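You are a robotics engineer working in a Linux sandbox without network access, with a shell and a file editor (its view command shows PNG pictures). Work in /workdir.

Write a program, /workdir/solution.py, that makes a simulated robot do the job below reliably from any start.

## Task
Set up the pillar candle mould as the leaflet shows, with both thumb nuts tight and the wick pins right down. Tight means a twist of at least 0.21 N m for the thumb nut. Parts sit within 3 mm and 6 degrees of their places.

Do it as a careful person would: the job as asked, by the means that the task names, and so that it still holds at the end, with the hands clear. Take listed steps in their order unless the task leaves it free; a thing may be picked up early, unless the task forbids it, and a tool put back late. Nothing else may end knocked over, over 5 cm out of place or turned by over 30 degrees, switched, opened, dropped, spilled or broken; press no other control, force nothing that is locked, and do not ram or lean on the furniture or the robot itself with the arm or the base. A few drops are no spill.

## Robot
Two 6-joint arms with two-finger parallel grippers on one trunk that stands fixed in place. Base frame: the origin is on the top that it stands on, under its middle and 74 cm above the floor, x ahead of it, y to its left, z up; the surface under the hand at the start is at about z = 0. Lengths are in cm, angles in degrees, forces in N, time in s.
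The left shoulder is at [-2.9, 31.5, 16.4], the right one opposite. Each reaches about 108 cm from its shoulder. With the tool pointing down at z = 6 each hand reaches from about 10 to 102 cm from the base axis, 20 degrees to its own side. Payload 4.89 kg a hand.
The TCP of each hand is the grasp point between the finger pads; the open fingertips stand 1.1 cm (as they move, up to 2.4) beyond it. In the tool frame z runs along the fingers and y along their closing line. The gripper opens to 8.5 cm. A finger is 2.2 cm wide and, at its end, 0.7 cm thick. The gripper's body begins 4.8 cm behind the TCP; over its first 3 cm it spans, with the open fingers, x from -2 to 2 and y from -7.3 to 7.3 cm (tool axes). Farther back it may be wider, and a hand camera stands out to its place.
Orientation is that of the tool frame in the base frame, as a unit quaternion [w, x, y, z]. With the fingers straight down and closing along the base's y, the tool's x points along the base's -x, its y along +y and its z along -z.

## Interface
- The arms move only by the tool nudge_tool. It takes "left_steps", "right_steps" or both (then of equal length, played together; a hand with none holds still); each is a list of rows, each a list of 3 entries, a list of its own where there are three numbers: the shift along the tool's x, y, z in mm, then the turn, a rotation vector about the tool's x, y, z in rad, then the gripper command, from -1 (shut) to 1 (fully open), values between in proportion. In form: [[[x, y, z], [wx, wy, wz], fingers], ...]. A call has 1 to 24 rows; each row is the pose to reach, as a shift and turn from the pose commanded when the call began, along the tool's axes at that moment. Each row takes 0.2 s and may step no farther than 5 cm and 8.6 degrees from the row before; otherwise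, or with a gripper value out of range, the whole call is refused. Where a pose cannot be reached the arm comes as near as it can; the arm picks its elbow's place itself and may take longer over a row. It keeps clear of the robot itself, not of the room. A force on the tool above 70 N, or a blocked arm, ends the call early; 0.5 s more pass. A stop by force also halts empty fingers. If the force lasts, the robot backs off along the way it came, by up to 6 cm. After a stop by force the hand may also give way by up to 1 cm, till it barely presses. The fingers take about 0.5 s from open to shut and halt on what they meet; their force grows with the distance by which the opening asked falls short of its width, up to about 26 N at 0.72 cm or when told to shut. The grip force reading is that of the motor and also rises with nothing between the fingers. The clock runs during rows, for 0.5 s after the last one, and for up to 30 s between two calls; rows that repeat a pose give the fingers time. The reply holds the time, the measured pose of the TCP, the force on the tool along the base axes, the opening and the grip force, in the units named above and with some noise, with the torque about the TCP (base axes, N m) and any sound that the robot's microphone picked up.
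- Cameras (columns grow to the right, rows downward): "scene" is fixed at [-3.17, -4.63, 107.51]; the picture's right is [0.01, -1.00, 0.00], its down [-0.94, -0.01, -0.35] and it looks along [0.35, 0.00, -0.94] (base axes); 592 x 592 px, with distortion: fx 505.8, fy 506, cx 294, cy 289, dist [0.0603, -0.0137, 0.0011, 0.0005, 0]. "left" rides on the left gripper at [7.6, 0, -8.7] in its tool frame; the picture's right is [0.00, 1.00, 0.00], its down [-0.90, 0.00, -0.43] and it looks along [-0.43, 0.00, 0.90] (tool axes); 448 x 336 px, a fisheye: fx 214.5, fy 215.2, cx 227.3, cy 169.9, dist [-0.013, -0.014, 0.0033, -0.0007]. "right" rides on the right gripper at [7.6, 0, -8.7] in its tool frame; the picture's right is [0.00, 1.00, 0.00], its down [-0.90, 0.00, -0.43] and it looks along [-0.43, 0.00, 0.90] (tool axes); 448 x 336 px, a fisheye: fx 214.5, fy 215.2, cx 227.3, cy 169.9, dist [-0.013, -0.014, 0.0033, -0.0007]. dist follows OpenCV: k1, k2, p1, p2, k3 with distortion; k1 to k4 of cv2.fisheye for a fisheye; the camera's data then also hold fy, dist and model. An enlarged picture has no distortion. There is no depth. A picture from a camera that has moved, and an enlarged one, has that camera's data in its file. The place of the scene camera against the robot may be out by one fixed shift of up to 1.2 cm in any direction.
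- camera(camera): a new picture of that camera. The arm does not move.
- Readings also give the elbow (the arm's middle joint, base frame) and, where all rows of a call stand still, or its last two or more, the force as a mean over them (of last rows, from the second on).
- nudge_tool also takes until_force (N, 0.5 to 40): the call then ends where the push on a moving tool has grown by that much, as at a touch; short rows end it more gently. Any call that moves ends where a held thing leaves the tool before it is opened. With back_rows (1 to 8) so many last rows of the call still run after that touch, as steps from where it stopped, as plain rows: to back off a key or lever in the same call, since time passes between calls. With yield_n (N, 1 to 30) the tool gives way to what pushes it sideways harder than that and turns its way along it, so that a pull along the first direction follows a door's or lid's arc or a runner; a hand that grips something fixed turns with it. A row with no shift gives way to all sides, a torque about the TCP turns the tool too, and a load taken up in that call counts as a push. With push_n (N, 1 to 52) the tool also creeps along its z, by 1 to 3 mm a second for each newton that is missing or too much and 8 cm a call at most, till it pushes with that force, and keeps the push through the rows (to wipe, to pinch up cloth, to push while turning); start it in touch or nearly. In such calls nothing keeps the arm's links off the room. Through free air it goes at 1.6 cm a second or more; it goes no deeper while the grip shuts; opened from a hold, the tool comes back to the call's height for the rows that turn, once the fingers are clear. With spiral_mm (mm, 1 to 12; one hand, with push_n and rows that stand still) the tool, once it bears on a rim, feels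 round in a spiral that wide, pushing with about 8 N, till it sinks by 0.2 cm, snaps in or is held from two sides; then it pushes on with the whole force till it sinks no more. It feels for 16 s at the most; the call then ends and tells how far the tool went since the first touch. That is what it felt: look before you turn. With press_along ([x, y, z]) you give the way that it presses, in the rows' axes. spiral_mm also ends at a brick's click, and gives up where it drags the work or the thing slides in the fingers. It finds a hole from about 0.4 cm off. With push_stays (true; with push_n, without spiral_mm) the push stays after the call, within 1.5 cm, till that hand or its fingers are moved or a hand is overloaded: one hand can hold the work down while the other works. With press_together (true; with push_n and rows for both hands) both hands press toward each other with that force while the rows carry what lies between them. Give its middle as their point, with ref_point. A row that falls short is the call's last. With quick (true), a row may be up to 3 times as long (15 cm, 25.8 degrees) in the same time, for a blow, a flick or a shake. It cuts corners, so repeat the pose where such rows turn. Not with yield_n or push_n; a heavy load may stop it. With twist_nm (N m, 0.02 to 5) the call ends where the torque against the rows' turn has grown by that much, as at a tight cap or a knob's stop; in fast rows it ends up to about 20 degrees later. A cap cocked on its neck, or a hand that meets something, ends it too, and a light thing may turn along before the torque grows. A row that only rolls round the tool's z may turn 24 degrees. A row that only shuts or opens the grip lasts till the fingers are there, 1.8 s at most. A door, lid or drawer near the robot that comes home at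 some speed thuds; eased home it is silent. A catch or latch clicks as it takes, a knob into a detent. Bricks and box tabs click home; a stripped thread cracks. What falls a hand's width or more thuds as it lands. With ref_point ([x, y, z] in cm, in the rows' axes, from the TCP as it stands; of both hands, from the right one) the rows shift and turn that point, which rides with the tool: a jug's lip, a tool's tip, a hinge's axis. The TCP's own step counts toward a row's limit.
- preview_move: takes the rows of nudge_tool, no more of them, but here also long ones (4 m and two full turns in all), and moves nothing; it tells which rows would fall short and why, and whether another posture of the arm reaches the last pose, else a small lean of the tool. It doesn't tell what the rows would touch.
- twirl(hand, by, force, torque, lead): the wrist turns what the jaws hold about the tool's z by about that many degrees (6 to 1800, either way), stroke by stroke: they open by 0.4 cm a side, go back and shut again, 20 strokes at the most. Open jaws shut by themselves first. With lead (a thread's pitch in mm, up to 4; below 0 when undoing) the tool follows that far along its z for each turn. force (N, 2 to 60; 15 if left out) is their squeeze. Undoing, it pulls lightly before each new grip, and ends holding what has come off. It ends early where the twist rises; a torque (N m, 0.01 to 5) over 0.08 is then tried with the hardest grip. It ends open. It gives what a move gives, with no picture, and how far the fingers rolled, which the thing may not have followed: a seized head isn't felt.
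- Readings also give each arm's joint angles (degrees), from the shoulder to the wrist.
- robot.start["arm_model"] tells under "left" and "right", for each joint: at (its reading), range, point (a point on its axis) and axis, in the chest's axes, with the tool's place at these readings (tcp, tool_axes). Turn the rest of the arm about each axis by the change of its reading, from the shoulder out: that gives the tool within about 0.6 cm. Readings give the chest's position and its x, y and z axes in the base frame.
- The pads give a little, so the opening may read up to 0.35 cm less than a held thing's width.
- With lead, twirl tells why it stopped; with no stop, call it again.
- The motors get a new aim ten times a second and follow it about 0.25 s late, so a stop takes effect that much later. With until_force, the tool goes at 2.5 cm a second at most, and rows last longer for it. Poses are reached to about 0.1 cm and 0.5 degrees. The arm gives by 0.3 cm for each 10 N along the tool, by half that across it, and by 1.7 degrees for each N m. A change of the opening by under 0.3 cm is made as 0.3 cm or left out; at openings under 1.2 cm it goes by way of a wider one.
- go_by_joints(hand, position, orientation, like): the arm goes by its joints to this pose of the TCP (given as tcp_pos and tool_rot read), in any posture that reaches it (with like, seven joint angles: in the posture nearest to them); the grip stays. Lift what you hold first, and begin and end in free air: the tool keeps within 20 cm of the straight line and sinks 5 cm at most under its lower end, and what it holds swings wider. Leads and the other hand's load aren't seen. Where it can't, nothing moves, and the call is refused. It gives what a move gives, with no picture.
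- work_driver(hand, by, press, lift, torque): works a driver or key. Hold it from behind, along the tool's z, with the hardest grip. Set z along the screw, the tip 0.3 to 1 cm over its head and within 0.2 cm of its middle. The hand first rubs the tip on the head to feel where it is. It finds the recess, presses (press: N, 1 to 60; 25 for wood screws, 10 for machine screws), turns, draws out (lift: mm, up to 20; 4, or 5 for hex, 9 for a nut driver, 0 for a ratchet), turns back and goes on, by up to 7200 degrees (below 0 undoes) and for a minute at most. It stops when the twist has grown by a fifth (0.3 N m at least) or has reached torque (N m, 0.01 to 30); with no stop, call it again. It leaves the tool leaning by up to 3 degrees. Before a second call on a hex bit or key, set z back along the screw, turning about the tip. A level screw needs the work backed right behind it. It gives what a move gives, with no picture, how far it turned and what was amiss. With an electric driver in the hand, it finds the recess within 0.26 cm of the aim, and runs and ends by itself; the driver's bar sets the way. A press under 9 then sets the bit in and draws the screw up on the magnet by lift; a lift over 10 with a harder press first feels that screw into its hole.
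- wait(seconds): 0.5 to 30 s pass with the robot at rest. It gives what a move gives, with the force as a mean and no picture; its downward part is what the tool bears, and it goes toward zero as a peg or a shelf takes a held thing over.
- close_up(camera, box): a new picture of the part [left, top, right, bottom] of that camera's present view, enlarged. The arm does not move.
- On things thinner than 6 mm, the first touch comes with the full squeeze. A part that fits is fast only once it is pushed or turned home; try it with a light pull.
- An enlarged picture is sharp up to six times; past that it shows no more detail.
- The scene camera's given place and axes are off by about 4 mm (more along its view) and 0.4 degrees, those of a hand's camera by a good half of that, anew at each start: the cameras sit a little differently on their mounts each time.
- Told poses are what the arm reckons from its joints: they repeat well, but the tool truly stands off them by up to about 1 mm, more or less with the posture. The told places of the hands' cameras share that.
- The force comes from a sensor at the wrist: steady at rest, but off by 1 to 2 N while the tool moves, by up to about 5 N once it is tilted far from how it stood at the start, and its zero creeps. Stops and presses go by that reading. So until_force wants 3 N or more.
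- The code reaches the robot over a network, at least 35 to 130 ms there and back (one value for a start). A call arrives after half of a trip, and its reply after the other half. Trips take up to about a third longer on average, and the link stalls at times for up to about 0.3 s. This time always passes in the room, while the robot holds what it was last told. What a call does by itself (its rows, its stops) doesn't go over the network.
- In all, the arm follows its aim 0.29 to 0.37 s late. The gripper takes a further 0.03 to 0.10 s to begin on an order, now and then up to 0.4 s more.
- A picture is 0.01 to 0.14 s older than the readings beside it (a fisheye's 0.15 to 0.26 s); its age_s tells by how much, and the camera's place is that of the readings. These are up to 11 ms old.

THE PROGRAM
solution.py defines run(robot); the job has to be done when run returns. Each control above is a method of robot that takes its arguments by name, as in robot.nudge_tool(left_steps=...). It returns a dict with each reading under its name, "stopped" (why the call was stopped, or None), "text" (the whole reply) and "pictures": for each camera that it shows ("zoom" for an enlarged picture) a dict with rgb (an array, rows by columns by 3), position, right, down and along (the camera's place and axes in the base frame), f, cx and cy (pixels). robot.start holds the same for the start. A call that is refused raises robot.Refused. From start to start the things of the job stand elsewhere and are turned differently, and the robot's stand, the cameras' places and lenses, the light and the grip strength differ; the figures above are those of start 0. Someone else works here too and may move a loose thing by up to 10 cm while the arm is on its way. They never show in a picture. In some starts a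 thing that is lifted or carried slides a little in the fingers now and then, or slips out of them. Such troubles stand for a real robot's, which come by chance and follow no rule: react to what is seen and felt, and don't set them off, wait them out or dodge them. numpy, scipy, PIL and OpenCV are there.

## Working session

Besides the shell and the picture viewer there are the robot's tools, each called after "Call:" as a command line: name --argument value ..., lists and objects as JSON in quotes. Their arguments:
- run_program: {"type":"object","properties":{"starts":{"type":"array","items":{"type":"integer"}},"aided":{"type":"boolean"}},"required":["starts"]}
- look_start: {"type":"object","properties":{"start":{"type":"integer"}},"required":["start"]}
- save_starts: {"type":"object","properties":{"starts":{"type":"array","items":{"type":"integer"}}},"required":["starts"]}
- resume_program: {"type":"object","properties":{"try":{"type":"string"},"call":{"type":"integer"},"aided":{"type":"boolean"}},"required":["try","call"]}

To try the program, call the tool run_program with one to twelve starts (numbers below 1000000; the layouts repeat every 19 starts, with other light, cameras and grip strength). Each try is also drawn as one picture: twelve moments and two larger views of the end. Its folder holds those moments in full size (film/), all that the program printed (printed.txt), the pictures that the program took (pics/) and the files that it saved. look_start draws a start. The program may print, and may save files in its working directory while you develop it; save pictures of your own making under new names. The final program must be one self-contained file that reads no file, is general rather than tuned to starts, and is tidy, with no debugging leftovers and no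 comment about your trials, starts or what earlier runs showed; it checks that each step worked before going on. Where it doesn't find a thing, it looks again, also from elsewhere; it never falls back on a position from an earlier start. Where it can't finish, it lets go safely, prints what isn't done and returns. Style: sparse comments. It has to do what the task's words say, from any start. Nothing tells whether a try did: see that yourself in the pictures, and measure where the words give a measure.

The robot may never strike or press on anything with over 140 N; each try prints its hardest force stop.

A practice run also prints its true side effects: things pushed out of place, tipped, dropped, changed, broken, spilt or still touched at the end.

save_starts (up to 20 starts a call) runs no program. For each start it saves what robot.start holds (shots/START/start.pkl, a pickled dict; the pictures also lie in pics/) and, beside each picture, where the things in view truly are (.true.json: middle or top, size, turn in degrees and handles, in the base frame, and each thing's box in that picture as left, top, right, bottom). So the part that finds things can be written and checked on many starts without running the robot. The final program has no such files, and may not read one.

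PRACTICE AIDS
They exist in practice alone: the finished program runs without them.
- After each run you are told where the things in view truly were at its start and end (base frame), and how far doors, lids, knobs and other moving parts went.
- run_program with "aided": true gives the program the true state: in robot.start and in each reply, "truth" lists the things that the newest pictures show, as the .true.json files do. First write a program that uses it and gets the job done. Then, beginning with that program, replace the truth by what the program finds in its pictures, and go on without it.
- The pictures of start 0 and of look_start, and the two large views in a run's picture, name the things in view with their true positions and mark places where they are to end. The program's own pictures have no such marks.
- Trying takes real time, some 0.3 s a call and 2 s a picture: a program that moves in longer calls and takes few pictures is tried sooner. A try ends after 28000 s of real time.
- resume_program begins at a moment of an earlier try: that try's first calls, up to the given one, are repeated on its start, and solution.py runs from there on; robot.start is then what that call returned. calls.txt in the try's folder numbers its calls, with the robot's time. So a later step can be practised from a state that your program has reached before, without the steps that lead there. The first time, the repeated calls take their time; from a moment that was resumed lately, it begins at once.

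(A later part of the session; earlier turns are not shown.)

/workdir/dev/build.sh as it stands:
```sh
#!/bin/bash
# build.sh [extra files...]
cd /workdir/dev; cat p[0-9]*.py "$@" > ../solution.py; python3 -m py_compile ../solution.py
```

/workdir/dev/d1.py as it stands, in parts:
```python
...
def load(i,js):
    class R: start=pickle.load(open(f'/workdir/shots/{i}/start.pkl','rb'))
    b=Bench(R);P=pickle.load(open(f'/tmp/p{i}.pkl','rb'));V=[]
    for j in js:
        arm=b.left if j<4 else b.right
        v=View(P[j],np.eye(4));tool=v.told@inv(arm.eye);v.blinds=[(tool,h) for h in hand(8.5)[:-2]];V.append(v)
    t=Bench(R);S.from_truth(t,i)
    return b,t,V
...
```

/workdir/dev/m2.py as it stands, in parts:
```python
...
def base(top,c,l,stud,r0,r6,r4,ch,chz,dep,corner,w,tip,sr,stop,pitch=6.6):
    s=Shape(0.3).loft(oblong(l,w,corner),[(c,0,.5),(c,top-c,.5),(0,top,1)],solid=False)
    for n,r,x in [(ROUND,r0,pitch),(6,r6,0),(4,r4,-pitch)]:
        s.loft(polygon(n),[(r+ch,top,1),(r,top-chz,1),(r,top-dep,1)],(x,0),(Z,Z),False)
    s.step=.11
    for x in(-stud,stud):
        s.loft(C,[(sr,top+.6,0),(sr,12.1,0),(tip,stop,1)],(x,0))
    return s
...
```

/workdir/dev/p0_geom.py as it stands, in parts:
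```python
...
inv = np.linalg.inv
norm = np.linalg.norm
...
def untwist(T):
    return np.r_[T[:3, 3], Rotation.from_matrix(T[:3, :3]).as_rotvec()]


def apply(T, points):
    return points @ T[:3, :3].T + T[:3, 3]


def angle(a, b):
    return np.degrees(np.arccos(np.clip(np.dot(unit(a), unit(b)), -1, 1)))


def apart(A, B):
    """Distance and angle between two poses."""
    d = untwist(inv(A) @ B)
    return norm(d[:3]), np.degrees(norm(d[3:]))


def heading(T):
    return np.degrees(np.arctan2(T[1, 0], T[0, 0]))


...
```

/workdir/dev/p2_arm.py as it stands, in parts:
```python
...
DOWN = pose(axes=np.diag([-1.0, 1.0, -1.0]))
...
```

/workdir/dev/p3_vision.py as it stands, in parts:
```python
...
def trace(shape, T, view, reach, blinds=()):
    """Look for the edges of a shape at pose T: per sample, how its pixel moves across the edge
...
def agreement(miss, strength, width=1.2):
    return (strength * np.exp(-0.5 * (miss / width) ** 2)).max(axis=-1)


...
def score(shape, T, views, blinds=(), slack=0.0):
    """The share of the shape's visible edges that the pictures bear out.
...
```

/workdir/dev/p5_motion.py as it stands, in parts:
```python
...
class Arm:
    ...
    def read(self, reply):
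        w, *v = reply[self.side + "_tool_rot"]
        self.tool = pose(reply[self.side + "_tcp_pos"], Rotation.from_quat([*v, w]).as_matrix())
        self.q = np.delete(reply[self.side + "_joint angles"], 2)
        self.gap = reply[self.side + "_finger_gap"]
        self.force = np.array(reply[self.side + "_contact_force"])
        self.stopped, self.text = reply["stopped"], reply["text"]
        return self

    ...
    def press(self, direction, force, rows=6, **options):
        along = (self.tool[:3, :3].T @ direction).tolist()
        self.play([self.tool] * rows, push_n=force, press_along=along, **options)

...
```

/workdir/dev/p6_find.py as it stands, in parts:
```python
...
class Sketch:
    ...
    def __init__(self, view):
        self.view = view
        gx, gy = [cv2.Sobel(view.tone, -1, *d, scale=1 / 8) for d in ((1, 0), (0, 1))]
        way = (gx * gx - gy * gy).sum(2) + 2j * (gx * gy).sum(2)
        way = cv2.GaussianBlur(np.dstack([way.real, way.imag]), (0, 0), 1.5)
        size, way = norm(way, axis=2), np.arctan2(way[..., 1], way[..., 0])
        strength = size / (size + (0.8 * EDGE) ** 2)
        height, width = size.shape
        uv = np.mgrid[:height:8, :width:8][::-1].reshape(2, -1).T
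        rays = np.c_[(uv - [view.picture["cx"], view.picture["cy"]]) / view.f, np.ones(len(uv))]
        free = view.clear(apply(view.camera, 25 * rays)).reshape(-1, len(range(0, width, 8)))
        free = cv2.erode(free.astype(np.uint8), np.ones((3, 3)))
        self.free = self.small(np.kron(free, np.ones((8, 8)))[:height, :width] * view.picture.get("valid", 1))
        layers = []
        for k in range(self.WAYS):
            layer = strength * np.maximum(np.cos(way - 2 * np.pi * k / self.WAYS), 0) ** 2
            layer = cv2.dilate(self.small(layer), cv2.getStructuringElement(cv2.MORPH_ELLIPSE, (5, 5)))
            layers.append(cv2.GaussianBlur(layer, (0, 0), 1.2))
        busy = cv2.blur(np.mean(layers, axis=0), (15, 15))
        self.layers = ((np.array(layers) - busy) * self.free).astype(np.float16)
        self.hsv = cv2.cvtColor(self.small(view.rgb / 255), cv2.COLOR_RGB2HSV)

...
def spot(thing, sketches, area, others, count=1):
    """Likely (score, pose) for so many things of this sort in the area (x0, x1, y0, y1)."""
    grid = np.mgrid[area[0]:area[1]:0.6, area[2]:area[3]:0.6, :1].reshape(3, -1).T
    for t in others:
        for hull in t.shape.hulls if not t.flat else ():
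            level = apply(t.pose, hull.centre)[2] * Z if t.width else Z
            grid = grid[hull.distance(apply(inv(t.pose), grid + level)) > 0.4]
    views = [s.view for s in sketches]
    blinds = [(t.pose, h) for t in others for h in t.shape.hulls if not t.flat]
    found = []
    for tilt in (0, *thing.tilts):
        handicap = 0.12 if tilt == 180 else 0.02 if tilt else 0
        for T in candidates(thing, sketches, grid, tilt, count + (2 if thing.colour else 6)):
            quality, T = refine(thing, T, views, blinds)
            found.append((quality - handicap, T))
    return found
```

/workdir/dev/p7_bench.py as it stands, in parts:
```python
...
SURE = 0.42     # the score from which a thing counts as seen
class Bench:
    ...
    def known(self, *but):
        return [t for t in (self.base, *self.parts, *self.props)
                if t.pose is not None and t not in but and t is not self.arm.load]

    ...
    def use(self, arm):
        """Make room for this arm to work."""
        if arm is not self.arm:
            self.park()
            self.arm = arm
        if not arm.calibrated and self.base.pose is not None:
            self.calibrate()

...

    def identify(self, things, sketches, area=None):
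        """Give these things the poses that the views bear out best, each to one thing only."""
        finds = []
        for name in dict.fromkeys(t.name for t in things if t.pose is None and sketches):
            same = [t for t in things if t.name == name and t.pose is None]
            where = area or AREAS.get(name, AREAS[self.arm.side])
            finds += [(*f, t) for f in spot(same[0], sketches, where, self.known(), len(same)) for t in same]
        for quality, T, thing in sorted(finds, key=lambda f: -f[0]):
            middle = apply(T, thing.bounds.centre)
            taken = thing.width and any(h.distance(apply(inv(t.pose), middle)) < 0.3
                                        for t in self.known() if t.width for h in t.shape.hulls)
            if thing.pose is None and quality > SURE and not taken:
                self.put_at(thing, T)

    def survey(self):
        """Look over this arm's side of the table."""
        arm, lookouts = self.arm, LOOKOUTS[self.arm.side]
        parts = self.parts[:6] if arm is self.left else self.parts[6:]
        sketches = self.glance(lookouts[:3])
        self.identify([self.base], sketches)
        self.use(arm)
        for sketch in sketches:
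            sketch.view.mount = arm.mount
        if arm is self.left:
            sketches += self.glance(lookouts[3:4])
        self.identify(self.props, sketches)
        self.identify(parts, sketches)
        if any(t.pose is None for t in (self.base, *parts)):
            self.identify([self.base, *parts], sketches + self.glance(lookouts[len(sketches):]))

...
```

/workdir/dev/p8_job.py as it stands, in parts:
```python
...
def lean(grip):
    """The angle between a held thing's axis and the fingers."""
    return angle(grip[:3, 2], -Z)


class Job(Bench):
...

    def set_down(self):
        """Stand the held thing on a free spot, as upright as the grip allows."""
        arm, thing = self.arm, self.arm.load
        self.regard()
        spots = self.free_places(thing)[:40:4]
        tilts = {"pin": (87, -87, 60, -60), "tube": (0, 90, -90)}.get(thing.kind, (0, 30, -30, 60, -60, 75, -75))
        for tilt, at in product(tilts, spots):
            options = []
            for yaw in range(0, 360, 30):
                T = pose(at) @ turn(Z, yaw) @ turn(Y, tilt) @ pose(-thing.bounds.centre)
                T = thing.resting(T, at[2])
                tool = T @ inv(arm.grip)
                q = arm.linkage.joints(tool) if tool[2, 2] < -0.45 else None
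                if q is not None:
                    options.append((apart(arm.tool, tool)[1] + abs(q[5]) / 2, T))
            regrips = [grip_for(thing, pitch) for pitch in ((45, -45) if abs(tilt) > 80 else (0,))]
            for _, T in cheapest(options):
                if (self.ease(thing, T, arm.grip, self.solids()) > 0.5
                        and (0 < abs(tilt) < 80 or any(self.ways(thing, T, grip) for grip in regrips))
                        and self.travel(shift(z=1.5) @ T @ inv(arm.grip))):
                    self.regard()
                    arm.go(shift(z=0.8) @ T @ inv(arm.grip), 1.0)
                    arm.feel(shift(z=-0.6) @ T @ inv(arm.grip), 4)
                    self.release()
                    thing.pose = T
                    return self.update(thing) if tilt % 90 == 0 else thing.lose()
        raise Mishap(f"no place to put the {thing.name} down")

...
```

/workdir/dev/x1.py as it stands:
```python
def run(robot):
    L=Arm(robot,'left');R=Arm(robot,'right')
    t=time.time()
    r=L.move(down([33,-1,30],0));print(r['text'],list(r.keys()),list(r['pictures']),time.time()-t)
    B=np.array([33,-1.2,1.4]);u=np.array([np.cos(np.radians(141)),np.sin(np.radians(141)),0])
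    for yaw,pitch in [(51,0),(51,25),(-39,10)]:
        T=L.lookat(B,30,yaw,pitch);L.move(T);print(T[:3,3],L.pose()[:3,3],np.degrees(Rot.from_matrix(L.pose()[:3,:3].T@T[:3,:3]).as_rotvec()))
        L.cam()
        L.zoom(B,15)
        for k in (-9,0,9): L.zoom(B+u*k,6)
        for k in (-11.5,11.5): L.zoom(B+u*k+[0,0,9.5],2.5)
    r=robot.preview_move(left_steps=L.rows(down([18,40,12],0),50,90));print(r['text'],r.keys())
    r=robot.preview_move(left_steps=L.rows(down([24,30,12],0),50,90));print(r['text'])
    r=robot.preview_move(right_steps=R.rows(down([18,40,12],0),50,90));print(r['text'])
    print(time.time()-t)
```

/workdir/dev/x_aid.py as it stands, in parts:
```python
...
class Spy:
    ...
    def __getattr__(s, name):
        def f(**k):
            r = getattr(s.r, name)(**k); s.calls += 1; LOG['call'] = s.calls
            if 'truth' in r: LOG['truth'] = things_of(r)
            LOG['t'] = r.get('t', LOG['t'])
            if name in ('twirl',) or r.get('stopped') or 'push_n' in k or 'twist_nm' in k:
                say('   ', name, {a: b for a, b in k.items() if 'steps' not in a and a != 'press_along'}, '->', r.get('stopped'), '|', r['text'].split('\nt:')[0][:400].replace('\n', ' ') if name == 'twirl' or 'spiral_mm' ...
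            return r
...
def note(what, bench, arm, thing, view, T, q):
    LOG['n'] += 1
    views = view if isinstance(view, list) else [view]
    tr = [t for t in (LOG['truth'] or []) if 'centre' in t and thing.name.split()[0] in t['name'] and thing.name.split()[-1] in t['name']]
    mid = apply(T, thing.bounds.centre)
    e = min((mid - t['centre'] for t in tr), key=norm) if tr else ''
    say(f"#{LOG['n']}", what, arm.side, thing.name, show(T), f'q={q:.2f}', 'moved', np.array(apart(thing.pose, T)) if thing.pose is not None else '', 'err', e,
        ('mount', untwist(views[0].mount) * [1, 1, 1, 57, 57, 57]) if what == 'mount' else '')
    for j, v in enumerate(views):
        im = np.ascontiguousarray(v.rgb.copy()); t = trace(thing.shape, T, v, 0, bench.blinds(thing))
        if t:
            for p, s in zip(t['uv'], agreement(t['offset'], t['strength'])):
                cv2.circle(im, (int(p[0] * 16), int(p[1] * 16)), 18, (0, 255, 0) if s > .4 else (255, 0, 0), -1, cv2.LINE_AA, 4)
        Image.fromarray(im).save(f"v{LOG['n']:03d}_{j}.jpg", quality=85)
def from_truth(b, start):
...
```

```bash
cd /workdir/dev; cat > x_log.py <<'EOF'


# ---- dev only
import pickle, time, os, traceback
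from PIL import Image
np.set_printoptions(precision=2, suppress=True, linewidth=170)
LOG = dict(n=0, truth=None, t=0, call=0, t0=time.time())
def things_of(r):
    t = r.get('truth')
    return (t['things'] if isinstance(t, dict) else t) or []
class Spy:
    def __init__(s, robot):
        s.r = robot; s.start = robot.start; s.Refused = robot.Refused
    def __getattr__(s, name):
        def f(**k):
            r = getattr(s.r, name)(**k); LOG['call'] += 1
            if 'truth' in r: LOG['truth'] = things_of(r)
            LOG['t'] = r.get('t', LOG['t'])
            side = k.get('hand') or ('left' if 'left_steps' in k else 'right')
            snd = {a: b for a, b in r.items() if 'sound' in a or 'hear' in a}
            if name == 'twirl' or r.get('stopped') or 'push_n' in k or 'twist_nm' in k or snd:
                say('   ', name, {a: b for a, b in k.items() if 'steps' not in a and a != 'press_along'}, '->', (r.get('stopped') or '')[:(200 if name == 'twirl' else 90)], '|',
                    r['text'].split('\nt:')[0][-300:].replace('\n', ' ') if name == 'twirl' or 'spiral_mm' in k else '', snd or '',
                    r.get(side + '_tcp_pos'), r.get(side + '_contact_force'), r.get(side + '_finger_gap'))
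            return r
        return f
def say(*a):
    with open('log.txt', 'a') as f: print(f"[{LOG['call']} {LOG['t']:.0f}s]", *a, file=f)
_print = print
def print(*a, **k):
    _print(*a, **k)
    if 'file' not in k: say('!!', *a)
def show(T): return f"({T[0,3]:.2f},{T[1,3]:.2f},{T[2,3]:.2f}) y{heading(T):.0f} t{angle(T[:3,2],Z):.1f}"
def error(thing, T):
    tr = [t for t in (LOG['truth'] or []) if 'centre' in t and thing.name.split()[0] in t['name'] and thing.name.split()[-1] in t['name']]
    mid = apply(T, thing.bounds.centre)
    if not tr: return ''
    t = min(tr, key=lambda t: norm(mid - t['centre']))
    return f"err {mid - t['centre']} tt{t.get('tilt', 0)}"
def overlay(views, items, k=1):
    LOG['n'] += 1
    for j, v in enumerate(views):
        im = np.ascontiguousarray(v.rgb.copy())
        for shape, T, blinds in items:
            t = trace(shape, T, v, 0, blinds)
            if t:
                for p, s in zip(t['uv'], agreement(t['offset'], t['strength'])):
                    cv2.circle(im, (int(p[0] * 16), int(p[1] * 16)), 14, (0, 255, 0) if s > .4 else (255, 0, 0), -1, cv2.LINE_AA, 4)
        Image.fromarray(im).save(f"v{LOG['n']:03d}_{j}.jpg", quality=80)
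    return LOG['n']
def wrap(cls, name):
    def deco(g):
        f = getattr(cls, name); setattr(cls, name, lambda s, *a, **k: g(f, s, *a, **k))
    return deco
@wrap(Arm, 'look')
def _(f, s, *a, **k):
    LOG['view'] = f(s, *a, **k); return LOG['view']
@wrap(Bench, 'watch')
def _(f, s, thing, *a, **k):
    T, q = f(s, thing, *a, **k)
    say(f"#{overlay([LOG['view']], [(thing.shape, T, s.blinds(thing))])} watch", thing.name, show(T), f'q={q:.2f}', 'mv', np.array(apart(thing.pose, T)), error(thing, T))
    return T, q
@wrap(Job, 'regard')
def _(f, s, *a, **k):
    g = s.arm.grip; t = s.arm.load; r = f(s, *a, **k); T = t.pose
    say(f"#{overlay([LOG['view']], [(t.shape, T, s.blinds(t))])} regard", t.name, show(T), f"q={score(t.shape, T, [LOG['view']], s.blinds(t)):.2f} gap {s.arm.gap}",
        'dg', untwist(inv(g) @ s.arm.grip) * [1, 1, 1, 57, 57, 57], error(t, T))
    return r
@wrap(Bench, 'identify')
def _(f, s, things, sketches, *a, **k):
    miss = [t for t in things if t.pose is None]; t0 = time.process_time(); f(s, things, sketches, *a, **k)
    views = [x.view for x in sketches]
    for t in miss:
        say('  identify', t.name, 'MISSING' if t.pose is None else f'{show(t.pose)} q={score(t.distant, t.pose, views, s.blinds(t), 1.5):.2f} ' + error(t, t.pose))
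    if any(t.width for t in miss):
        say(f"#{overlay(views, [(t.distant, t.pose, s.blinds(t)) for t in s.known()])} identified cpu {time.process_time() - t0:.0f}")
@wrap(Bench, 'calibrate')
def _(f, s):
    f(s); say('calibrated', s.arm.side, untwist(s.arm.mount) * [1, 1, 1, 57, 57, 57], show(s.base.pose), error(s.base, s.base.pose))
@wrap(Job, 'take')
def _(f, s, thing, T, grip):
    say('TAKE', s.arm.side, thing.name, show(T), f'lean {lean(grip):.0f}'); return f(s, thing, T, grip)
@wrap(Job, 'insert')
def _(f, s, thing, T):
    say('INSERT', thing.name, show(T)); return f(s, thing, T)
@wrap(Job, 'set_down')
def _(f, s):
    say('SET DOWN', s.arm.load.name); return f(s)
@wrap(Job, 'persist')
def _(f, s, what, *a):
    try: pickle.dump(dict(things=[(t.pose, t.seat, t.last) for t in (s.base, *s.parts, *s.props)], mounts=[(x.mount, x.calibrated, x.parked) for x in s.arms], arm=s.arm.side), open(f"state{LOG['call']}.pkl", 'wb'))
    except Exception: pass
    say('==', what, f"real {time.time() - LOG['t0']:.0f} cpu {time.process_time():.0f}"); return f(s, what, *a)
_run = run
def run(robot):
    try: _run(Spy(robot))
    except Exception: say(traceback.format_exc()); raise
    say('END', f"real {time.time() - LOG['t0']:.0f} cpu {time.process_time():.0f}")
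EOF
python3 - <<'EOF'
import re
def sub(f,a,b):
    s=open(f).read(); assert s.count(a)==1,(f,a,s.count(a)); open(f,'w').write(s.replace(a,b))
sub('p7_bench.py',"self.identify(self.props, sketches)","self.identify(self.props[:3] if arm is self.left else self.props[3:], sketches)")
sub('p7_bench.py',"if thing.pose is None and quality > SURE and not taken:","if thing.pose is None and quality > (0.28 if thing.colour else SURE) and not taken:")
sub('p6_find.py',"""            found.append((quality - handicap, T))
""","""            found.append((quality - handicap, T))
        if count == 1 and any(quality > 0.64 for quality, _ in found):
            break
""")
EOF
cat > /workdir/dev/sub.py <<'EOF'
def sub(f,a,b):
    f='/workdir/dev/'+f;s=open(f).read(); assert s.count(a)==1,(f,a,s.count(a)); open(f,'w').write(s.replace(a,b))
EOF
./build.sh x_log.py && (nohup bash -c 'while true; do echo $(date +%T) $(free -m | sed -n 2p | awk "{print \$3}") $(ps -eo pcpu,rss,comm --sort=-rss | head -7 | tail -6 | tr -s " \n" " "); sleep 60; done' > /tmp/ps.log 2>&1 &)
```

```text
(no output)
```

Call:
run_program --starts '[19,22,24,34]' --aided true

```text
start 19: the program ran to its end; ended at 487 s after 439 calls; force stops 0; side effects: none; picture: runs/014_start19/film.png
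truly, at the start (base frame, cm): mould base middle [33.0, -1.2, 6.2], turned 141.0 degrees; round seal middle [24.1, 29.5, 2.3], turned 164.0 degrees; round mould tube middle [18.4, 17.1, 4.3], turned 43.0 degrees; wick pin middle [31.7, -34.9, 7.2], turned -90.0 degrees; hexagonal seal middle [47.6, 40.6, 2.3], turned 97.0 degrees; hexagonal mould tube middle [35.7, 32.2, 5.7], turned 149.0 degrees; wick pin middle [37.7, -34.9, 7.2], turned -90.0 degrees; square seal middle [46.3, 31.3, 2.3], turned -116.0 degrees; square mould tube middle [36.2, 41.0, 5.7], turned 164.0 degrees; wick pin middle [43.7, -34.9, 7.2], turned -90.0 degrees; clamp bar middle [35.8, -19.5, 3.0], turned 0.0 degrees; thumb nut middle [26.5, -30.4, 2.2], turned 149.0 degrees; thumb nut middle [38.8, -27.5, 2.2], turned 90.0 degrees; mould leaflet middle [62.2, -1.9, 13.3], turned -91.0 degrees; napkin middle [35.8, -51.8, 1.6], its own corners [[33.5, -56.1, 0.1], [28.0, -50.7, 0.4], [31.8, -40.6, 2.8], [45.5, -58.1, 0.1]], 34% lying open; clamp board middle [35.8, -27.5, 2.5], turned -90.0 degrees
truly, at the end (base frame, cm): mould base middle [33.0, -1.2, 6.2], turned 141.0 degrees; round seal middle [38.1, -5.3, 2.1], turned 53.0 degrees; round mould tube middle [18.4, 17.1, 4.3], turned 43.0 degrees; wick pin middle [31.7, -34.9, 7.2], turned -90.0 degrees; hexagonal seal middle [33.0, -1.1, 2.1], turned -39.0 degrees; hexagonal mould tube middle [35.9, 32.2, 5.7], turned 149.0 degrees; wick pin middle [37.7, -34.9, 7.2], turned -90.0 degrees; square seal middle [40.0, 46.0, 0.9], turned -120.0 degrees; square mould tube middle [31.5, 49.1, 2.2], turned -15.0 degrees; wick pin middle [43.7, -34.9, 7.2], turned -90.0 degrees; clamp bar middle [35.8, -19.5, 3.0], turned 0.0 degrees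; thumb nut middle [26.5, -30.4, 2.2], turned 149.0 degrees; thumb nut middle [38.8, -27.5, 2.2], turned 90.0 degrees; napkin middle [35.8, -51.8, 1.6], its own corners [[33.5, -56.1, 0.1], [28.0, -50.7, 0.4], [31.8, -40.6, 2.8], [45.5, -58.1, 0.1]], 34% lying open; clamp board middle [35.8, -27.5, 2.5], turned -90.0 degrees; tube board middle [36.0, 30.5, 0.7], turned -90.0 degrees
placing the round seal: the round seal is not in the hand
Not done: placing the square seal.

start 22: the program ran to its end; ended at 1267 s after 803 calls; force stops 0; side effects: none; picture: runs/014_start22/film.png
truly, at the start (base frame, cm): mould base middle [25.0, -1.1, 6.2], turned -166.0 degrees; round seal middle [15.1, 24.5, 2.1], turned 80.0 degrees; round mould tube middle [22.1, 38.9, 5.7], turned -108.0 degrees; wick pin middle [26.5, -32.3, 7.2], turned -87.0 degrees; hexagonal seal middle [29.4, 31.2, 2.3], turned 162.0 degrees; hexagonal mould tube middle [31.6, 41.0, 5.7], turned -80.0 degrees; wick pin middle [32.5, -32.0, 7.2], turned -87.0 degrees; square seal middle [40.8, 23.3, 2.3], turned 85.0 degrees; square mould tube middle [38.0, 30.9, 5.7], turned 28.0 degrees; wick pin middle [38.5, -31.7, 7.2], turned -87.0 degrees; clamp bar middle [29.8, -16.6, 3.0], turned 3.0 degrees; thumb nut middle [23.2, -25.0, 2.2], turned 93.0 degrees; thumb nut middle [33.2, -24.5, 2.2], turned 93.0 degrees; mould leaflet middle [57.3, 2.7, 13.3], turned -87.0 degrees; napkin middle [30.8, -51.8, 1.6], its own corners [[28.5, -56.1, 0.1], [23.0, -50.7, 0.4], [26.9, -40.3, 2.9], [40.5, -58.1, 0.1]], 34% lying open; clamp board middle [30.2, -24.6, 2.5], turned -87.0 degrees
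truly, at the end (base frame, cm): mould base middle [25.0, -1.1, 6.2], turned -166.0 degrees; round seal middle [31.4, 0.4, 2.1], turned 14.0 degrees; round mould tube middle [31.5, 0.4, 6.0], turned -143.0 degrees; wick pin middle [26.5, -32.3, 7.2], turned -87.0 degrees; hexagonal seal middle [25.1, -1.2, 2.1], turned 134.0 degrees; hexagonal mould tube middle [25.1, -1.2, 6.0], turned -107.0 degrees; wick pin middle [32.5, -32.0, 7.2], turned -87.0 degrees; square seal middle [18.7, -2.7, 2.1], turned -166.0 degrees; square mould tube middle [18.7, -2.7, 6.0], turned 14.0 degrees; wick pin middle [38.5, -31.7, 7.2], turned -87.0 degrees; clamp bar middle [25.1, -1.1, 10.7], turned 14.0 degrees; thumb nut middle [13.8, -3.9, 12.1], turned -141.0 degrees; thumb nut middle [36.3, 1.7, 11.8], turned 10.0 degrees; napkin middle [30.8, -51.8, 1.6], its own corners [[28.5, -56.1, 0.1], [23.0, -50.7, 0.4], [26.9, -40.3, 2.9], [40.5, -58.1, 0.1]], 34% lying open; clamp board middle [30.2, -24.6, 2.5], turned -87.0 degrees; tube board middle [29.7, 31.5, 0.7], turned -90.0 degrees
placing the round seal: the hands can't get at the round seal
placing the hexagonal seal: the hands can't get at the hexagonal seal
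placing the square seal: the hands can't get at the square seal
Not done: tightening the thumb nut.

start 24: the program crashed; ended at 466 s after 483 calls; force stops 0; side effects: pm tube2 is still touched; picture: runs/014_start24/film.png
truly, at the start (base frame, cm): mould base middle [28.4, 0.1, 6.2], turned -85.0 degrees; round seal middle [16.0, 26.0, 2.0], turned -154.0 degrees; round mould tube middle [18.8, 40.3, 5.7], turned -141.0 degrees; wick pin middle [26.7, -35.0, 7.2], turned -90.0 degrees; hexagonal seal middle [38.2, 27.7, 2.3], turned -34.0 degrees; hexagonal mould tube middle [34.1, 36.1, 5.7], turned -11.0 degrees; wick pin middle [32.7, -35.0, 7.2], turned -90.0 degrees; square seal middle [39.5, 16.8, 1.8], turned -24.0 degrees; square mould tube middle [41.8, 49.8, 2.2], turned -142.0 degrees; wick pin middle [38.7, -35.0, 7.2], turned -90.0 degrees; clamp bar middle [30.8, -19.5, 3.0], turned 0.0 degrees; thumb nut middle [23.8, -27.5, 2.2], turned 90.0 degrees; thumb nut middle [33.8, -27.5, 2.2], turned 90.0 degrees; mould leaflet middle [56.9, -6.1, 13.3], turned -89.0 degrees; clamp board middle [30.8, -27.5, 2.5], turned -90.0 degrees; napkin middle [30.8, -51.8, 1.6], its own corners [[28.4, -56.1, 0.1], [23.0, -50.8, 0.4], [26.8, -40.6, 2.8], [40.5, -58.1, 0.1]], 34% lying open
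truly, at the end (base frame, cm): mould base middle [28.4, 0.1, 6.2], turned -85.0 degrees; round seal middle [27.8, 6.6, 2.1], turned -141.0 degrees; round mould tube middle [27.8, 6.6, 6.0], turned 147.0 degrees; wick pin middle [26.7, -35.0, 7.2], turned -90.0 degrees; hexagonal seal middle [28.4, 0.1, 2.1], turned -25.0 degrees; hexagonal mould tube middle [28.4, 0.1, 6.0], turned -25.0 degrees; wick pin middle [32.7, -35.0, 7.2], turned -90.0 degrees; square seal middle [29.0, -6.5, 2.1], turned 95.0 degrees; square mould tube middle [36.6, 49.8, 24.2], turned 85.0 degrees; wick pin middle [38.7, -35.0, 7.2], turned -90.0 degrees; clamp bar middle [30.8, -19.5, 3.0], turned 0.0 degrees; thumb nut middle [23.8, -27.5, 2.2], turned 90.0 degrees; thumb nut middle [33.8, -27.5, 2.2], turned 90.0 degrees; napkin middle [30.8, -51.8, 1.6], its own corners [[28.4, -56.1, 0.1], [23.0, -50.8, 0.4], [26.8, -40.6, 2.8], [40.5, -58.1, 0.1]], 34% lying open; purple t-shirt middle [59.5, 42.5, 3.9], its own corners (two of the hem, then the upper outer ends) [[51.4, 43.0, 0.6], [59.0, 44.8, 0.5], [61.1, 32.7, 0.5], [53.4, 49.8, 0.7]], the middle of its top edge [68.6, 37.2, 0.5], 17% lying open; tube board middle [30.8, 30.5, 0.7], turned -90.0 degrees
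 arm was blocked (hand on something outside); the commanded pose is now the measured one
placing the square tube: the left arm stopped in row 3 (left hand): the arm was blocked (hand on something outside); the commanded pose is now the measured one
Not done: placing the square tube.
drawing back: the left arm stopped in row 3 (left hand): the arm was blocked; the commanded pose is now the measured one
drawing back: the left arm stopped in row 2 (left hand): the arm was blocked; the commanded pose is now the measured one
drawing back: the left arm stopped in row 3 (left hand): the arm was blocked; the commanded pose is now the measured one
drawing back: the left arm stopped in row 2 (left hand): the arm was blocked (hand on something outside); the commanded pose is now the measured one
drawing back: the left arm stopped in row 3 (left hand): the arm was blocked; the commanded pose is now the measured one
drawing back: the left arm stopped in row 2 (left hand): the arm was blocked (hand on something outside); the commanded pose is now the measured one
drawing back: the left arm stopped in row 3 (left hand): the arm was blocked; the commanded pose is now the measured one
drawing back: the left arm stopped in row 3 (left hand): the arm was blocked (hand on something outside); the commanded pose is now the measured one
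drawing back: the left arm stopped in row 3 (left hand): the arm was blocked; the commanded pose is now the measured one
Traceback (most recent call last):
  File "solution.py", line 1628, in run
    try: _run(Spy(robot))
         ~~~~^^^^^^^^^^^^
  File "solution.py", line 1532, in run
    job.persist("drawing back", job.finish)
    ~~~~~~~~~~~^^^^^^^^^^^^^^^^^^^^^^^^^^^^
  File "solution.py", line 1585, in <lambda>
    f = getattr(cls, name); setattr(cls, name, lambda s, *a, **k: g(f, s, *a, **k))
                                                                  ~^^^^^^^^^^^^^^^
  File "solution.py", line 1625, in _
    say('==', what, f"real {time.time() - LOG['t0']:.0f} cpu {time.process_time():.0f}"); return f(s, what, *a)
                                                                                                 ~^^^^^^^^^^^^^
  File "solution.py", line 1497, in persist
    raise Stuck(what)
<run_path>.Stuck: drawing back

start 34: the program ran to its end; ended at 1239 s after 760 calls; force stops 0; side effects: none; picture: runs/014_start34/film.png
truly, at the start (base frame, cm): mould base middle [37.0, -4.0, 6.2], turned 116.0 degrees; round seal middle [25.8, 24.6, 2.3], turned -149.0 degrees; round mould tube middle [15.6, 30.2, 2.5], turned -71.0 degrees; wick pin middle [30.4, -39.6, 7.2], turned -90.0 degrees; hexagonal seal middle [37.6, 16.4, 2.3], turned 28.0 degrees; hexagonal mould tube middle [35.7, 30.7, 5.7], turned -89.0 degrees; wick pin middle [36.4, -39.6, 7.2], turned -90.0 degrees; square seal middle [45.8, 36.1, 2.3], turned -13.0 degrees; square mould tube middle [42.2, 28.6, 5.7], turned -1.0 degrees; wick pin middle [42.4, -39.6, 7.2], turned -90.0 degrees; clamp bar middle [34.6, -24.1, 3.0], turned 0.0 degrees; thumb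 nut middle [27.5, -32.1, 2.2], turned 90.0 degrees; thumb nut middle [37.5, -32.2, 2.2], turned 90.0 degrees; mould leaflet middle [62.8, -2.6, 13.3], turned -90.0 degrees; napkin middle [35.9, -56.8, 1.6], its own corners [[33.5, -61.1, 0.1], [28.0, -55.7, 0.4], [31.9, -45.3, 2.9], [45.5, -63.1, 0.1]], 34% lying open; clamp board middle [34.5, -32.1, 2.5], turned -90.0 degrees
truly, at the end (base frame, cm): mould base middle [36.6, -4.3, 6.2], turned 114.0 degrees; round seal middle [39.3, -10.3, 2.1], turned -165.0 degrees; round mould tube middle [39.4, -10.3, 6.0], turned 43.0 degrees; wick pin middle [30.4, -39.6, 7.2], turned -90.0 degrees; hexagonal seal middle [36.6, -4.3, 2.1], turned -6.0 degrees; hexagonal mould tube middle [36.7, -4.3, 6.0], turned 174.0 degrees; wick pin middle [36.4, -39.6, 7.2], turned -90.0 degrees; square seal middle [33.9, 1.7, 2.1], turned -65.0 degrees; square mould tube middle [33.9, 1.7, 6.0], turned -65.0 degrees; wick pin middle [42.4, -39.6, 7.2], turned -90.0 degrees; clamp bar middle [36.6, -4.4, 10.7], turned 115.0 degrees; thumb nut middle [41.4, -14.9, 11.8], turned -78.0 degrees; thumb nut middle [31.8, 6.3, 12.1], turned -150.0 degrees; clamp board middle [34.5, -32.1, 2.5], turned -90.0 degrees; napkin middle [35.9, -56.8, 1.6], its own corners [[33.5, -61.1, 0.1], [28.0, -55.7, 0.4], [31.9, -45.3, 2.9], [45.5, -63.1, 0.1]], 34% lying open
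Not done: tightening the thumb nut.
```

```bash
cd /workdir/runs; tail -3 /tmp/ps.log; sed -n '8p' /tmp/ps.log; cut -c1-210 014_start19/log.txt | head -120
```

```text
00:03:44 329 0.3 19672 python3.13 0.3 13192 process_api 0.0 5048 bash 0.0 4200 bash 0.0 3960 ps 0.0 3368 tr
00:04:44 308 0.3 19672 python3.13 0.3 13176 process_api 0.0 5048 bash 0.0 4200 bash 0.0 3992 ps 0.0 3360 tr
00:05:44 271 0.3 19672 python3.13 0.3 13176 process_api 0.0 5048 bash 0.0 4200 bash 0.0 3992 ps 0.0 3340 tr
23:31:43 1248 15.3 314028 python3.13 26.2 303456 python3.13 15.2 258000 python3.13 14.6 235268 python3.13 0.3 19672 python3.13 0.2 17488 process_api
[0 0s] == making room real 0 cpu 1
[1 2s] == placing the round seal real 2 cpu 1
[25 16s]   identify mould base (32.99,-1.02,0.01) y-39 t0.0 q=0.70 err [-0.01  0.18  0.01] tt0
[44 49s] calibrated left [ 0.04 -0.21  0.15  0.17  0.09  0.04] (33.02,-1.21,0.01) y-39 t0.0 err [ 0.02 -0.01  0.01] tt0
[53 58s]   identify leaflet (62.36,-1.99,0.31) y-1 t0.0 q=0.79 err [ 0.16 -0.09  0.26] tt0
[53 58s]   identify basket (63.61,41.72,0.07) y0 t0.0 q=0.64 
[53 58s]   identify tube board (35.86,30.40,0.11) y0 t0.0 q=0.77 
[53 58s]   identify round seal (24.08,29.54,1.34) y-1 t0.0 q=0.65 err [-0.02  0.04 -0.08] tt0
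[53 58s]   identify hexagonal seal (47.68,40.53,1.48) y36 t0.0 q=0.57 err [ 0.08 -0.07  0.06] tt0
[53 58s]   identify square seal (46.34,31.26,1.46) y64 t0.0 q=0.66 err [ 0.04 -0.04  0.04] tt0
[53 58s]   identify round tube (18.33,17.13,-0.16) y-1 t0.0 q=0.74 err [-0.07  0.03 -0.21] tt0
[53 58s]   identify hexagonal tube (35.74,32.16,1.42) y29 t0.0 q=0.74 err [ 0.04 -0.04 -0.03] tt0
[53 58s]   identify square tube (25.32,-0.23,1.34) y140 t96.1 q=0.58 err [ -8.2  -37.96  -4.82] tt0
[53 58s] #1 identified cpu 20
[53 58s] TAKE left round seal (24.08,29.54,1.34) y69 t0.0 lean 10
[56 93s] #2 watch round seal (24.11,29.55,1.42) y69 t0.0 q=0.88 mv [0.04 0.01] err [0.01 0.05 0.  ] tt0
[66 97s] #3 watch round seal (24.10,29.54,1.43) y69 t0.0 q=0.85 mv [0.04 0.02] err [-0.    0.04  0.01] tt0
[70 103s] #4 watch round seal (24.08,29.54,1.48) y69 t0.0 q=0.73 mv [0.08 0.03] err [-0.02  0.04  0.06] tt0
[72 106s] !! placing the round seal: the round seal is not in the hand
[100 132s]   identify round seal (24.29,29.52,1.45) y1 t0.0 q=0.74 err [-0.01 -0.08  0.03] tt0
[100 132s] #5 identified cpu 1
[100 132s] TAKE left round seal (24.29,29.52,1.45) y71 t0.0 lean 10
[104 142s] #6 watch round seal (24.28,29.60,1.41) y71 t0.0 q=0.86 mv [0.08 0.  ] err [-0.02  0.   -0.01] tt0
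[114 147s] #7 watch round seal (24.30,29.60,1.43) y71 t0.0 q=0.84 mv [0.04 0.02] err [ 0.   -0.    0.01] tt0
[118 152s] #8 watch round seal (24.28,29.60,1.48) y71 t0.0 q=0.75 mv [0.09 0.03] err [-0.02  0.    0.06] tt0
[123 164s] INSERT round seal (38.13,-5.38,1.21) y-39 t0.0
[125 165s] #9 regard round seal (38.33,-5.43,3.27) y-39 t0.7 q=0.37 gap 4.2 dg [ 0.19 -0.02 -0.33 -0.48  0.48 -0.08] err [ 0.04 -0.03  0.05] tt0
[131 165s] #10 watch mould base (33.04,-1.18,0.09) y-39 t0.0 q=0.77 mv [0.1  0.04] err [0.04 0.02 0.09] tt0
[134 168s] #11 regard round seal (38.16,-5.34,2.01) y-39 t0.2 q=0.42 gap 4.2 dg [ 0.02  0.   -0.02 -0.13 -0.02 -0.02] err [ 0.05 -0.05  0.09] tt1
[140 168s] #12 watch mould base (33.03,-1.18,0.08) y-39 t0.0 q=0.77 mv [0.08 0.04] err [0.03 0.02 0.08] tt0
[142 172s]     nudge_tool {'until_force': 6.0} -> stopped in row 5 (left hand): the force on the tool changed by as much as was asked; the c |   [37.93, -5.2, 4.61] [1.0, 0.6, 0.4] 4.2
[143 174s]     nudge_tool {'push_n': 15} ->  |   [37.93, -5.18, 4.57] [1.6, 4.0, 13.9] 4.2
[147 179s] #13 watch round seal (38.17,-5.33,1.30) y-39 t0.4 q=0.75 mv [0.04 0.42] err [ 0.07 -0.03  0.08] tt0
[147 179s] == placing the hexagonal seal real 298 cpu 57
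[147 179s] TAKE left hexagonal seal (47.68,40.53,1.48) y-24 t0.0 lean 10
[150 184s] #14 watch hexagonal seal (47.77,40.62,1.55) y-23 t0.0 q=0.80 mv [0.2  0.98] err [-0.03  0.02  0.13] tt0
[160 189s] #15 watch hexagonal seal (47.79,40.61,1.54) y-23 t0.0 q=0.76 mv [0.14 0.02] err [-0.01  0.01  0.12] tt0
[164 194s] #16 watch hexagonal seal (47.79,40.62,1.55) y-23 t0.0 q=0.75 mv [0.15 0.06] err [-0.01  0.02  0.13] tt0
[170 212s] INSERT hexagonal seal (33.03,-1.18,1.28) y-159 t0.0
[172 213s] #17 regard hexagonal seal (33.08,-1.30,3.65) y-159 t0.5 q=0.28 gap 3.69 dg [-0.01  0.14 -0.06  0.19  0.27  0.04] err [-0.02 -0.09  0.13] tt1
[178 213s] #18 watch mould base (33.03,-1.27,0.07) y-39 t0.1 q=0.58 mv [0.11 0.1 ] err [ 0.03 -0.07  0.07] tt0
[181 216s] #19 regard hexagonal seal (33.07,-1.28,2.04) y-159 t0.2 q=0.32 gap 3.69 dg [-0.02 -0.02  0.01  0.03  0.33  0.03] err [-0.03 -0.08  0.12] tt0
[187 216s] #20 watch mould base (33.03,-1.24,0.07) y-39 t0.1 q=0.53 mv [0.07 0.13] err [ 0.03 -0.05  0.07] tt0
[189 220s]     nudge_tool {'until_force': 6.0} -> stopped in row 5 (left hand): the force on the tool changed by as much as was asked; the c |   [33.06, -1.08, 4.4] [0.3, -0.2, 0.7] 3.69
[190 222s]     nudge_tool {'push_n': 15} ->  |   [33.07, -1.1, 4.38] [-2.2, 1.0, 12.1] 3.72
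[194 227s] #21 watch hexagonal seal (33.03,-1.22,1.36) y-159 t0.1 q=0.81 mv [0.09 0.02] err [ 0.03 -0.12  0.14] tt0
[194 227s] == placing the square seal real 364 cpu 59
[194 227s] TAKE left square seal (46.34,31.26,1.46) y-26 t0.0 lean 0
[197 234s] #22 watch square seal (46.49,31.32,1.55) y-26 t0.0 q=0.84 mv [0.22 0.12] err [-0.01  0.02  0.13] tt0
[207 238s] #23 watch square seal (46.49,31.29,1.52) y-26 t0.0 q=0.74 mv [0.12 0.02] err [-0.01 -0.01  0.1 ] tt0
[211 244s] #24 watch square seal (46.52,31.32,1.54) y-26 t0.0 q=0.77 mv [0.15 0.04] err [0.02 0.02 0.12] tt0
[214 248s] SET DOWN square seal
[216 249s] #25 regard square seal (46.49,31.35,3.02) y-26 t0.2 q=0.59 gap 3.8 dg [-0.02 -0.03  0.02 -0.24  0.15  0.02] err [-0.01 -0.05  0.1 ] tt0
[219 253s] #26 regard square seal (39.98,45.87,1.52) y-60 t0.3 q=0.57 gap 3.8 dg [ 0.07  0.06 -0.03  0.18 -0.01  0.03] err [ 0.08 -0.03  0.1 ] tt0
[221 256s]     nudge_tool {'until_force': 4} -> stopped in row 5 (left hand): the force on the tool changed by as much as was asked; the c |   [39.96, 46.08, 3.06] [0.3, 0.0, 0.7] 3.8
[225 260s] #27 watch square seal (39.99,46.06,0.16) y-60 t0.0 q=0.84 mv [0.17 0.24] err [ 0.09 -0.04  0.14] tt0
[225 260s] TAKE left square seal (39.99,46.06,0.16) y30 t0.0 lean 0
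[228 266s] #28 watch square seal (39.92,46.07,0.13) y30 t0.0 q=0.89 mv [0.15 0.02] err [ 0.02 -0.03  0.11] tt0
[238 271s] #29 watch square seal (39.92,46.07,0.16) y30 t0.0 q=0.85 mv [0.16 0.04] err [ 0.02 -0.03  0.14] tt0
[242 276s] #30 watch square seal (39.94,46.07,0.15) y30 t0.0 q=0.83 mv [0.15 0.05] err [ 0.04 -0.03  0.13] tt0
[245 281s] SET DOWN square seal
[247 282s] #31 regard square seal (39.95,46.08,1.59) y30 t0.2 q=0.65 gap 3.8 dg [-0.01 -0.02 -0.05  0.09 -0.15  0.  ] err [-0.05 -0.02  0.07] tt0
[250 286s] #32 regard square seal (39.94,45.96,1.52) y60 t0.2 q=0.58 gap 3.8 dg [-0.03  0.04  0.   -0.    0.15  0.05] err [-0.05 -0.04  0.1 ] tt0
[252 289s]     nudge_tool {'until_force': 4} -> stopped in row 5 (left hand): the force on the tool changed by as much as was asked; the c |   [40.1, 46.04, 3.09] [0.1, -0.7, 0.2] 3.8
[256 293s] #33 watch square seal (40.07,46.00,0.16) y60 t0.0 q=0.87 mv [0.18 0.07] err [-0.03  0.    0.14] tt0
[256 293s] TAKE left square seal (40.07,46.00,0.16) y60 t0.0 lean 0
[259 296s] #34 watch square seal (40.10,45.98,0.16) y60 t0.0 q=0.90 mv [0.16 0.02] err [ 0.   -0.02  0.14] tt0
[269 301s] #35 watch square seal (40.09,46.00,0.14) y60 t0.0 q=0.87 mv [0.15 0.04] err [-0.01  0.    0.12] tt0
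[273 307s] #36 watch square seal (40.06,46.00,0.17) y60 t0.0 q=0.83 mv [0.17 0.03] err [-0.04 -0.    0.15] tt0
[276 311s] SET DOWN square seal
[278 312s] #37 regard square seal (40.06,46.07,1.55) y60 t0.2 q=0.58 gap 3.8 dg [ 0.06 -0.03 -0.11 -0.06  0.01 -0.09] err [-0.04 -0.03  0.13] tt0
[281 314s] #38 regard square seal (40.00,45.95,1.55) y60 t0.2 q=0.58 gap 3.8 dg [ 0.01  0.04  0.01 -0.02 -0.08 -0.05] err [-0.   -0.05  0.13] tt0
[283 317s]     nudge_tool {'until_force': 4} -> stopped in row 5 (left hand): the force on the tool changed by as much as was asked; the c |   [40.02, 45.94, 3.15] [0.2, -0.3, -0.2] 3.8
[287 322s] #39 watch square seal (40.02,45.97,0.14) y60 t0.0 q=0.87 mv [0.15 0.11] err [-0.08 -0.03  0.12] tt0
[287 322s] TAKE left square seal (40.02,45.97,0.14) y60 t0.0 lean 0
[290 325s] #40 watch square seal (40.06,45.95,0.13) y60 t0.0 q=0.89 mv [0.13 0.05] err [-0.04 -0.05  0.11] tt0
[300 330s] #41 watch square seal (40.04,45.96,0.15) y60 t0.0 q=0.87 mv [0.15 0.04] err [-0.06 -0.04  0.13] tt0
[304 335s] #42 watch square seal (40.05,45.96,0.13) y60 t0.0 q=0.83 mv [0.14 0.03] err [-0.05 -0.04  0.11] tt0
[307 339s] SET DOWN square seal
[309 340s] #43 regard square seal (40.13,45.98,1.56) y59 t0.2 q=0.57 gap 3.8 dg [-0.01 -0.   -0.08 -0.19  0.2  -0.21] err [ 0.03 -0.02  0.14] tt0
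[312 343s] #44 regard square seal (39.94,45.99,1.54) y60 t0.3 q=0.59 gap 3.8 dg [-0.04 -0.02  0.03 -0.12 -0.01  0.02] err [-0.06 -0.01  0.12] tt0
[314 345s]     nudge_tool {'until_force': 4} -> stopped in row 5 (left hand): the force on the tool changed by as much as was asked; the c |   [40.03, 46.09, 3.15] [0.9, -0.3, 0.8] 3.8
[318 350s] #45 watch square seal (40.04,46.08,0.15) y60 t0.0 q=0.86 mv [0.18 0.24] err [-0.06 -0.03  0.13] tt0
[318 350s] TAKE left square seal (40.04,46.08,0.15) y60 t0.0 lean 0
[321 353s] #46 watch square seal (40.04,46.05,0.16) y60 t0.0 q=0.89 mv [0.16 0.03] err [-0.06 -0.05  0.14] tt0
[324 356s] #47 watch square seal (40.02,46.03,0.16) y60 t0.0 q=0.87 mv [0.16 0.03] err [-0.08 -0.07  0.14] tt0
[328 362s] #48 watch square seal (40.02,46.06,0.14) y60 t0.0 q=0.83 mv [0.15 0.02] err [-0.08 -0.04  0.12] tt0
[331 366s] SET DOWN square seal
[333 367s] #49 regard square seal (40.00,46.01,1.65) y60 t0.2 q=0.58 gap 3.8 dg [-0.02 -0.04  0.05 -0.28  0.07  0.16] err [-0.    0.01  0.13] tt0
[336 369s] #50 regard square seal (39.98,46.00,1.48) y60 t0.3 q=0.57 gap 3.8 dg [-0.06  0.03 -0.01 -0.08  0.15 -0.04] err [-0.02  0.01  0.06] tt0
[338 372s]     nudge_tool {'until_force': 4} -> stopped in row 5 (left hand): the force on the tool changed by as much as was asked; the c |   [40.09, 46.02, 3.01] [0.6, -0.4, 0.4] 3.8
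[342 376s] #51 watch square seal (40.10,45.99,0.14) y60 t0.0 q=0.86 mv [0.17 0.32] err [-0.   -0.01  0.12] tt0
[342 376s] TAKE left square seal (40.10,45.99,0.14) y60 t0.0 lean 0
[345 380s] #52 watch square seal (40.08,45.98,0.14) y60 t0.0 q=0.89 mv [0.14 0.03] err [-0.02 -0.02  0.12] tt0
[348 383s] #53 watch square seal (40.09,46.01,0.14) y60 t0.0 q=0.86 mv [0.14 0.02] err [-0.01  0.01  0.12] tt0
[352 388s] #54 watch square seal (40.07,46.02,0.15) y60 t0.0 q=0.84 mv [0.15 0.04] err [-0.03  0.02  0.13] tt0
[355 392s] SET DOWN square seal
[357 394s] #55 regard square seal (40.05,45.99,1.56) y60 t0.3 q=0.57 gap 3.8 dg [-0.09 -0.02 -0.06 -0.21  0.01  0.  ] err [-0.05 -0.01  0.14] tt0
[360 396s] #56 regard square seal (39.98,46.00,1.55) y60 t0.3 q=0.59 gap 3.8 dg [0.03 0.02 0.02 0.01 0.01 0.03] err [-0.02  0.    0.13] tt0
[362 399s]     nudge_tool {'until_force': 4} -> stopped in row 5 (left hand): the force on the tool changed by as much as was asked; the c |   [40.13, 46.09, 3.06] [0.9, -0.3, 0.6] 3.8
[366 403s] #57 watch square seal (40.05,46.01,0.15) y60 t0.0 q=0.87 mv [0.16 0.14] err [-0.05 -0.09  0.13] tt0
[366 403s] TAKE left square seal (40.05,46.01,0.15) y60 t0.0 lean 0
[369 407s] #58 watch square seal (40.08,46.00,0.12) y60 t0.0 q=0.90 mv [0.12 0.02] err [-0.03 -0.1   0.1 ] tt0
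[372 410s] #59 watch square seal (40.07,45.98,0.14) y60 t0.0 q=0.86 mv [0.14 0.01] err [-0.03 -0.12  0.12] tt0
[376 416s] #60 watch square seal (40.08,46.01,0.15) y60 t0.0 q=0.82 mv [0.15 0.04] err [-0.02 -0.09  0.13] tt0
[379 419s] SET DOWN square seal
[381 420s] #61 regard square seal (40.06,46.00,1.59) y60 t0.1 q=0.59 gap 3.8 dg [ 0.02  0.02 -0.05 -0.02  0.17 -0.28] err [-0.04  0.01  0.07] tt0
[384 423s] #62 regard square seal (39.99,45.98,1.52) y60 t0.3 q=0.58 gap 3.8 dg [ 0.01 -0.02 -0.01 -0.06  0.15 -0.01] err [-0.01 -0.02  0.1 ] tt0
[386 426s]     nudge_tool {'until_force': 4} -> stopped in row 5 (left hand): the force on the tool changed by as much as was asked; the c |   [40.02, 45.98, 3.13] [1.2, -0.6, 0.5] 3.8
[390 430s] #63 watch square seal (39.98,46.01,0.15) y60 t0.0 q=0.87 mv [0.15 0.3 ] err [-0.02  0.01  0.13] tt0
[390 430s] TAKE left square seal (39.98,46.01,0.15) y60 t0.0 lean 0
[393 433s] #64 watch square seal (40.00,45.98,0.16) y60 t0.0 q=0.89 mv [0.16 0.04] err [ 0.   -0.02  0.14] tt0
[396 436s] #65 watch square seal (40.01,46.02,0.14) y60 t0.0 q=0.87 mv [0.15 0.06] err [0.01 0.01 0.12] tt0
[400 442s] #66 watch square seal (39.99,46.00,0.14) y60 t0.0 q=0.84 mv [0.14 0.03] err [-0.01 -0.    0.12] tt0
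[403 446s] SET DOWN square seal
[405 447s] #67 regard square seal (40.00,45.99,1.63) y60 t0.1 q=0.58 gap 3.8 dg [ 0.   -0.03  0.   -0.15  0.02 -0.27] err [-0.   -0.01  0.11] tt0
[408 450s] #68 regard square seal (40.00,45.97,1.54) y60 t0.2 q=0.57 gap 3.8 dg [-0.01  0.02  0.04 -0.01  0.1   0.01] err [-0.01 -0.02  0.12] tt0
[410 453s]     nudge_tool {'until_force': 4} -> stopped in row 5 (left hand): the force on the tool changed by as much as was asked; the c |   [40.02, 46.0, 3.04] [1.3, -0.3, 0.7] 3.8
[414 457s] #69 watch square seal (40.05,46.00,0.12) y60 t0.0 q=0.87 mv [0.13 0.13] err [-0.05 -0.1   0.1 ] tt0
[414 457s] TAKE left square seal (40.05,46.00,0.12) y60 t0.0 lean 0
```

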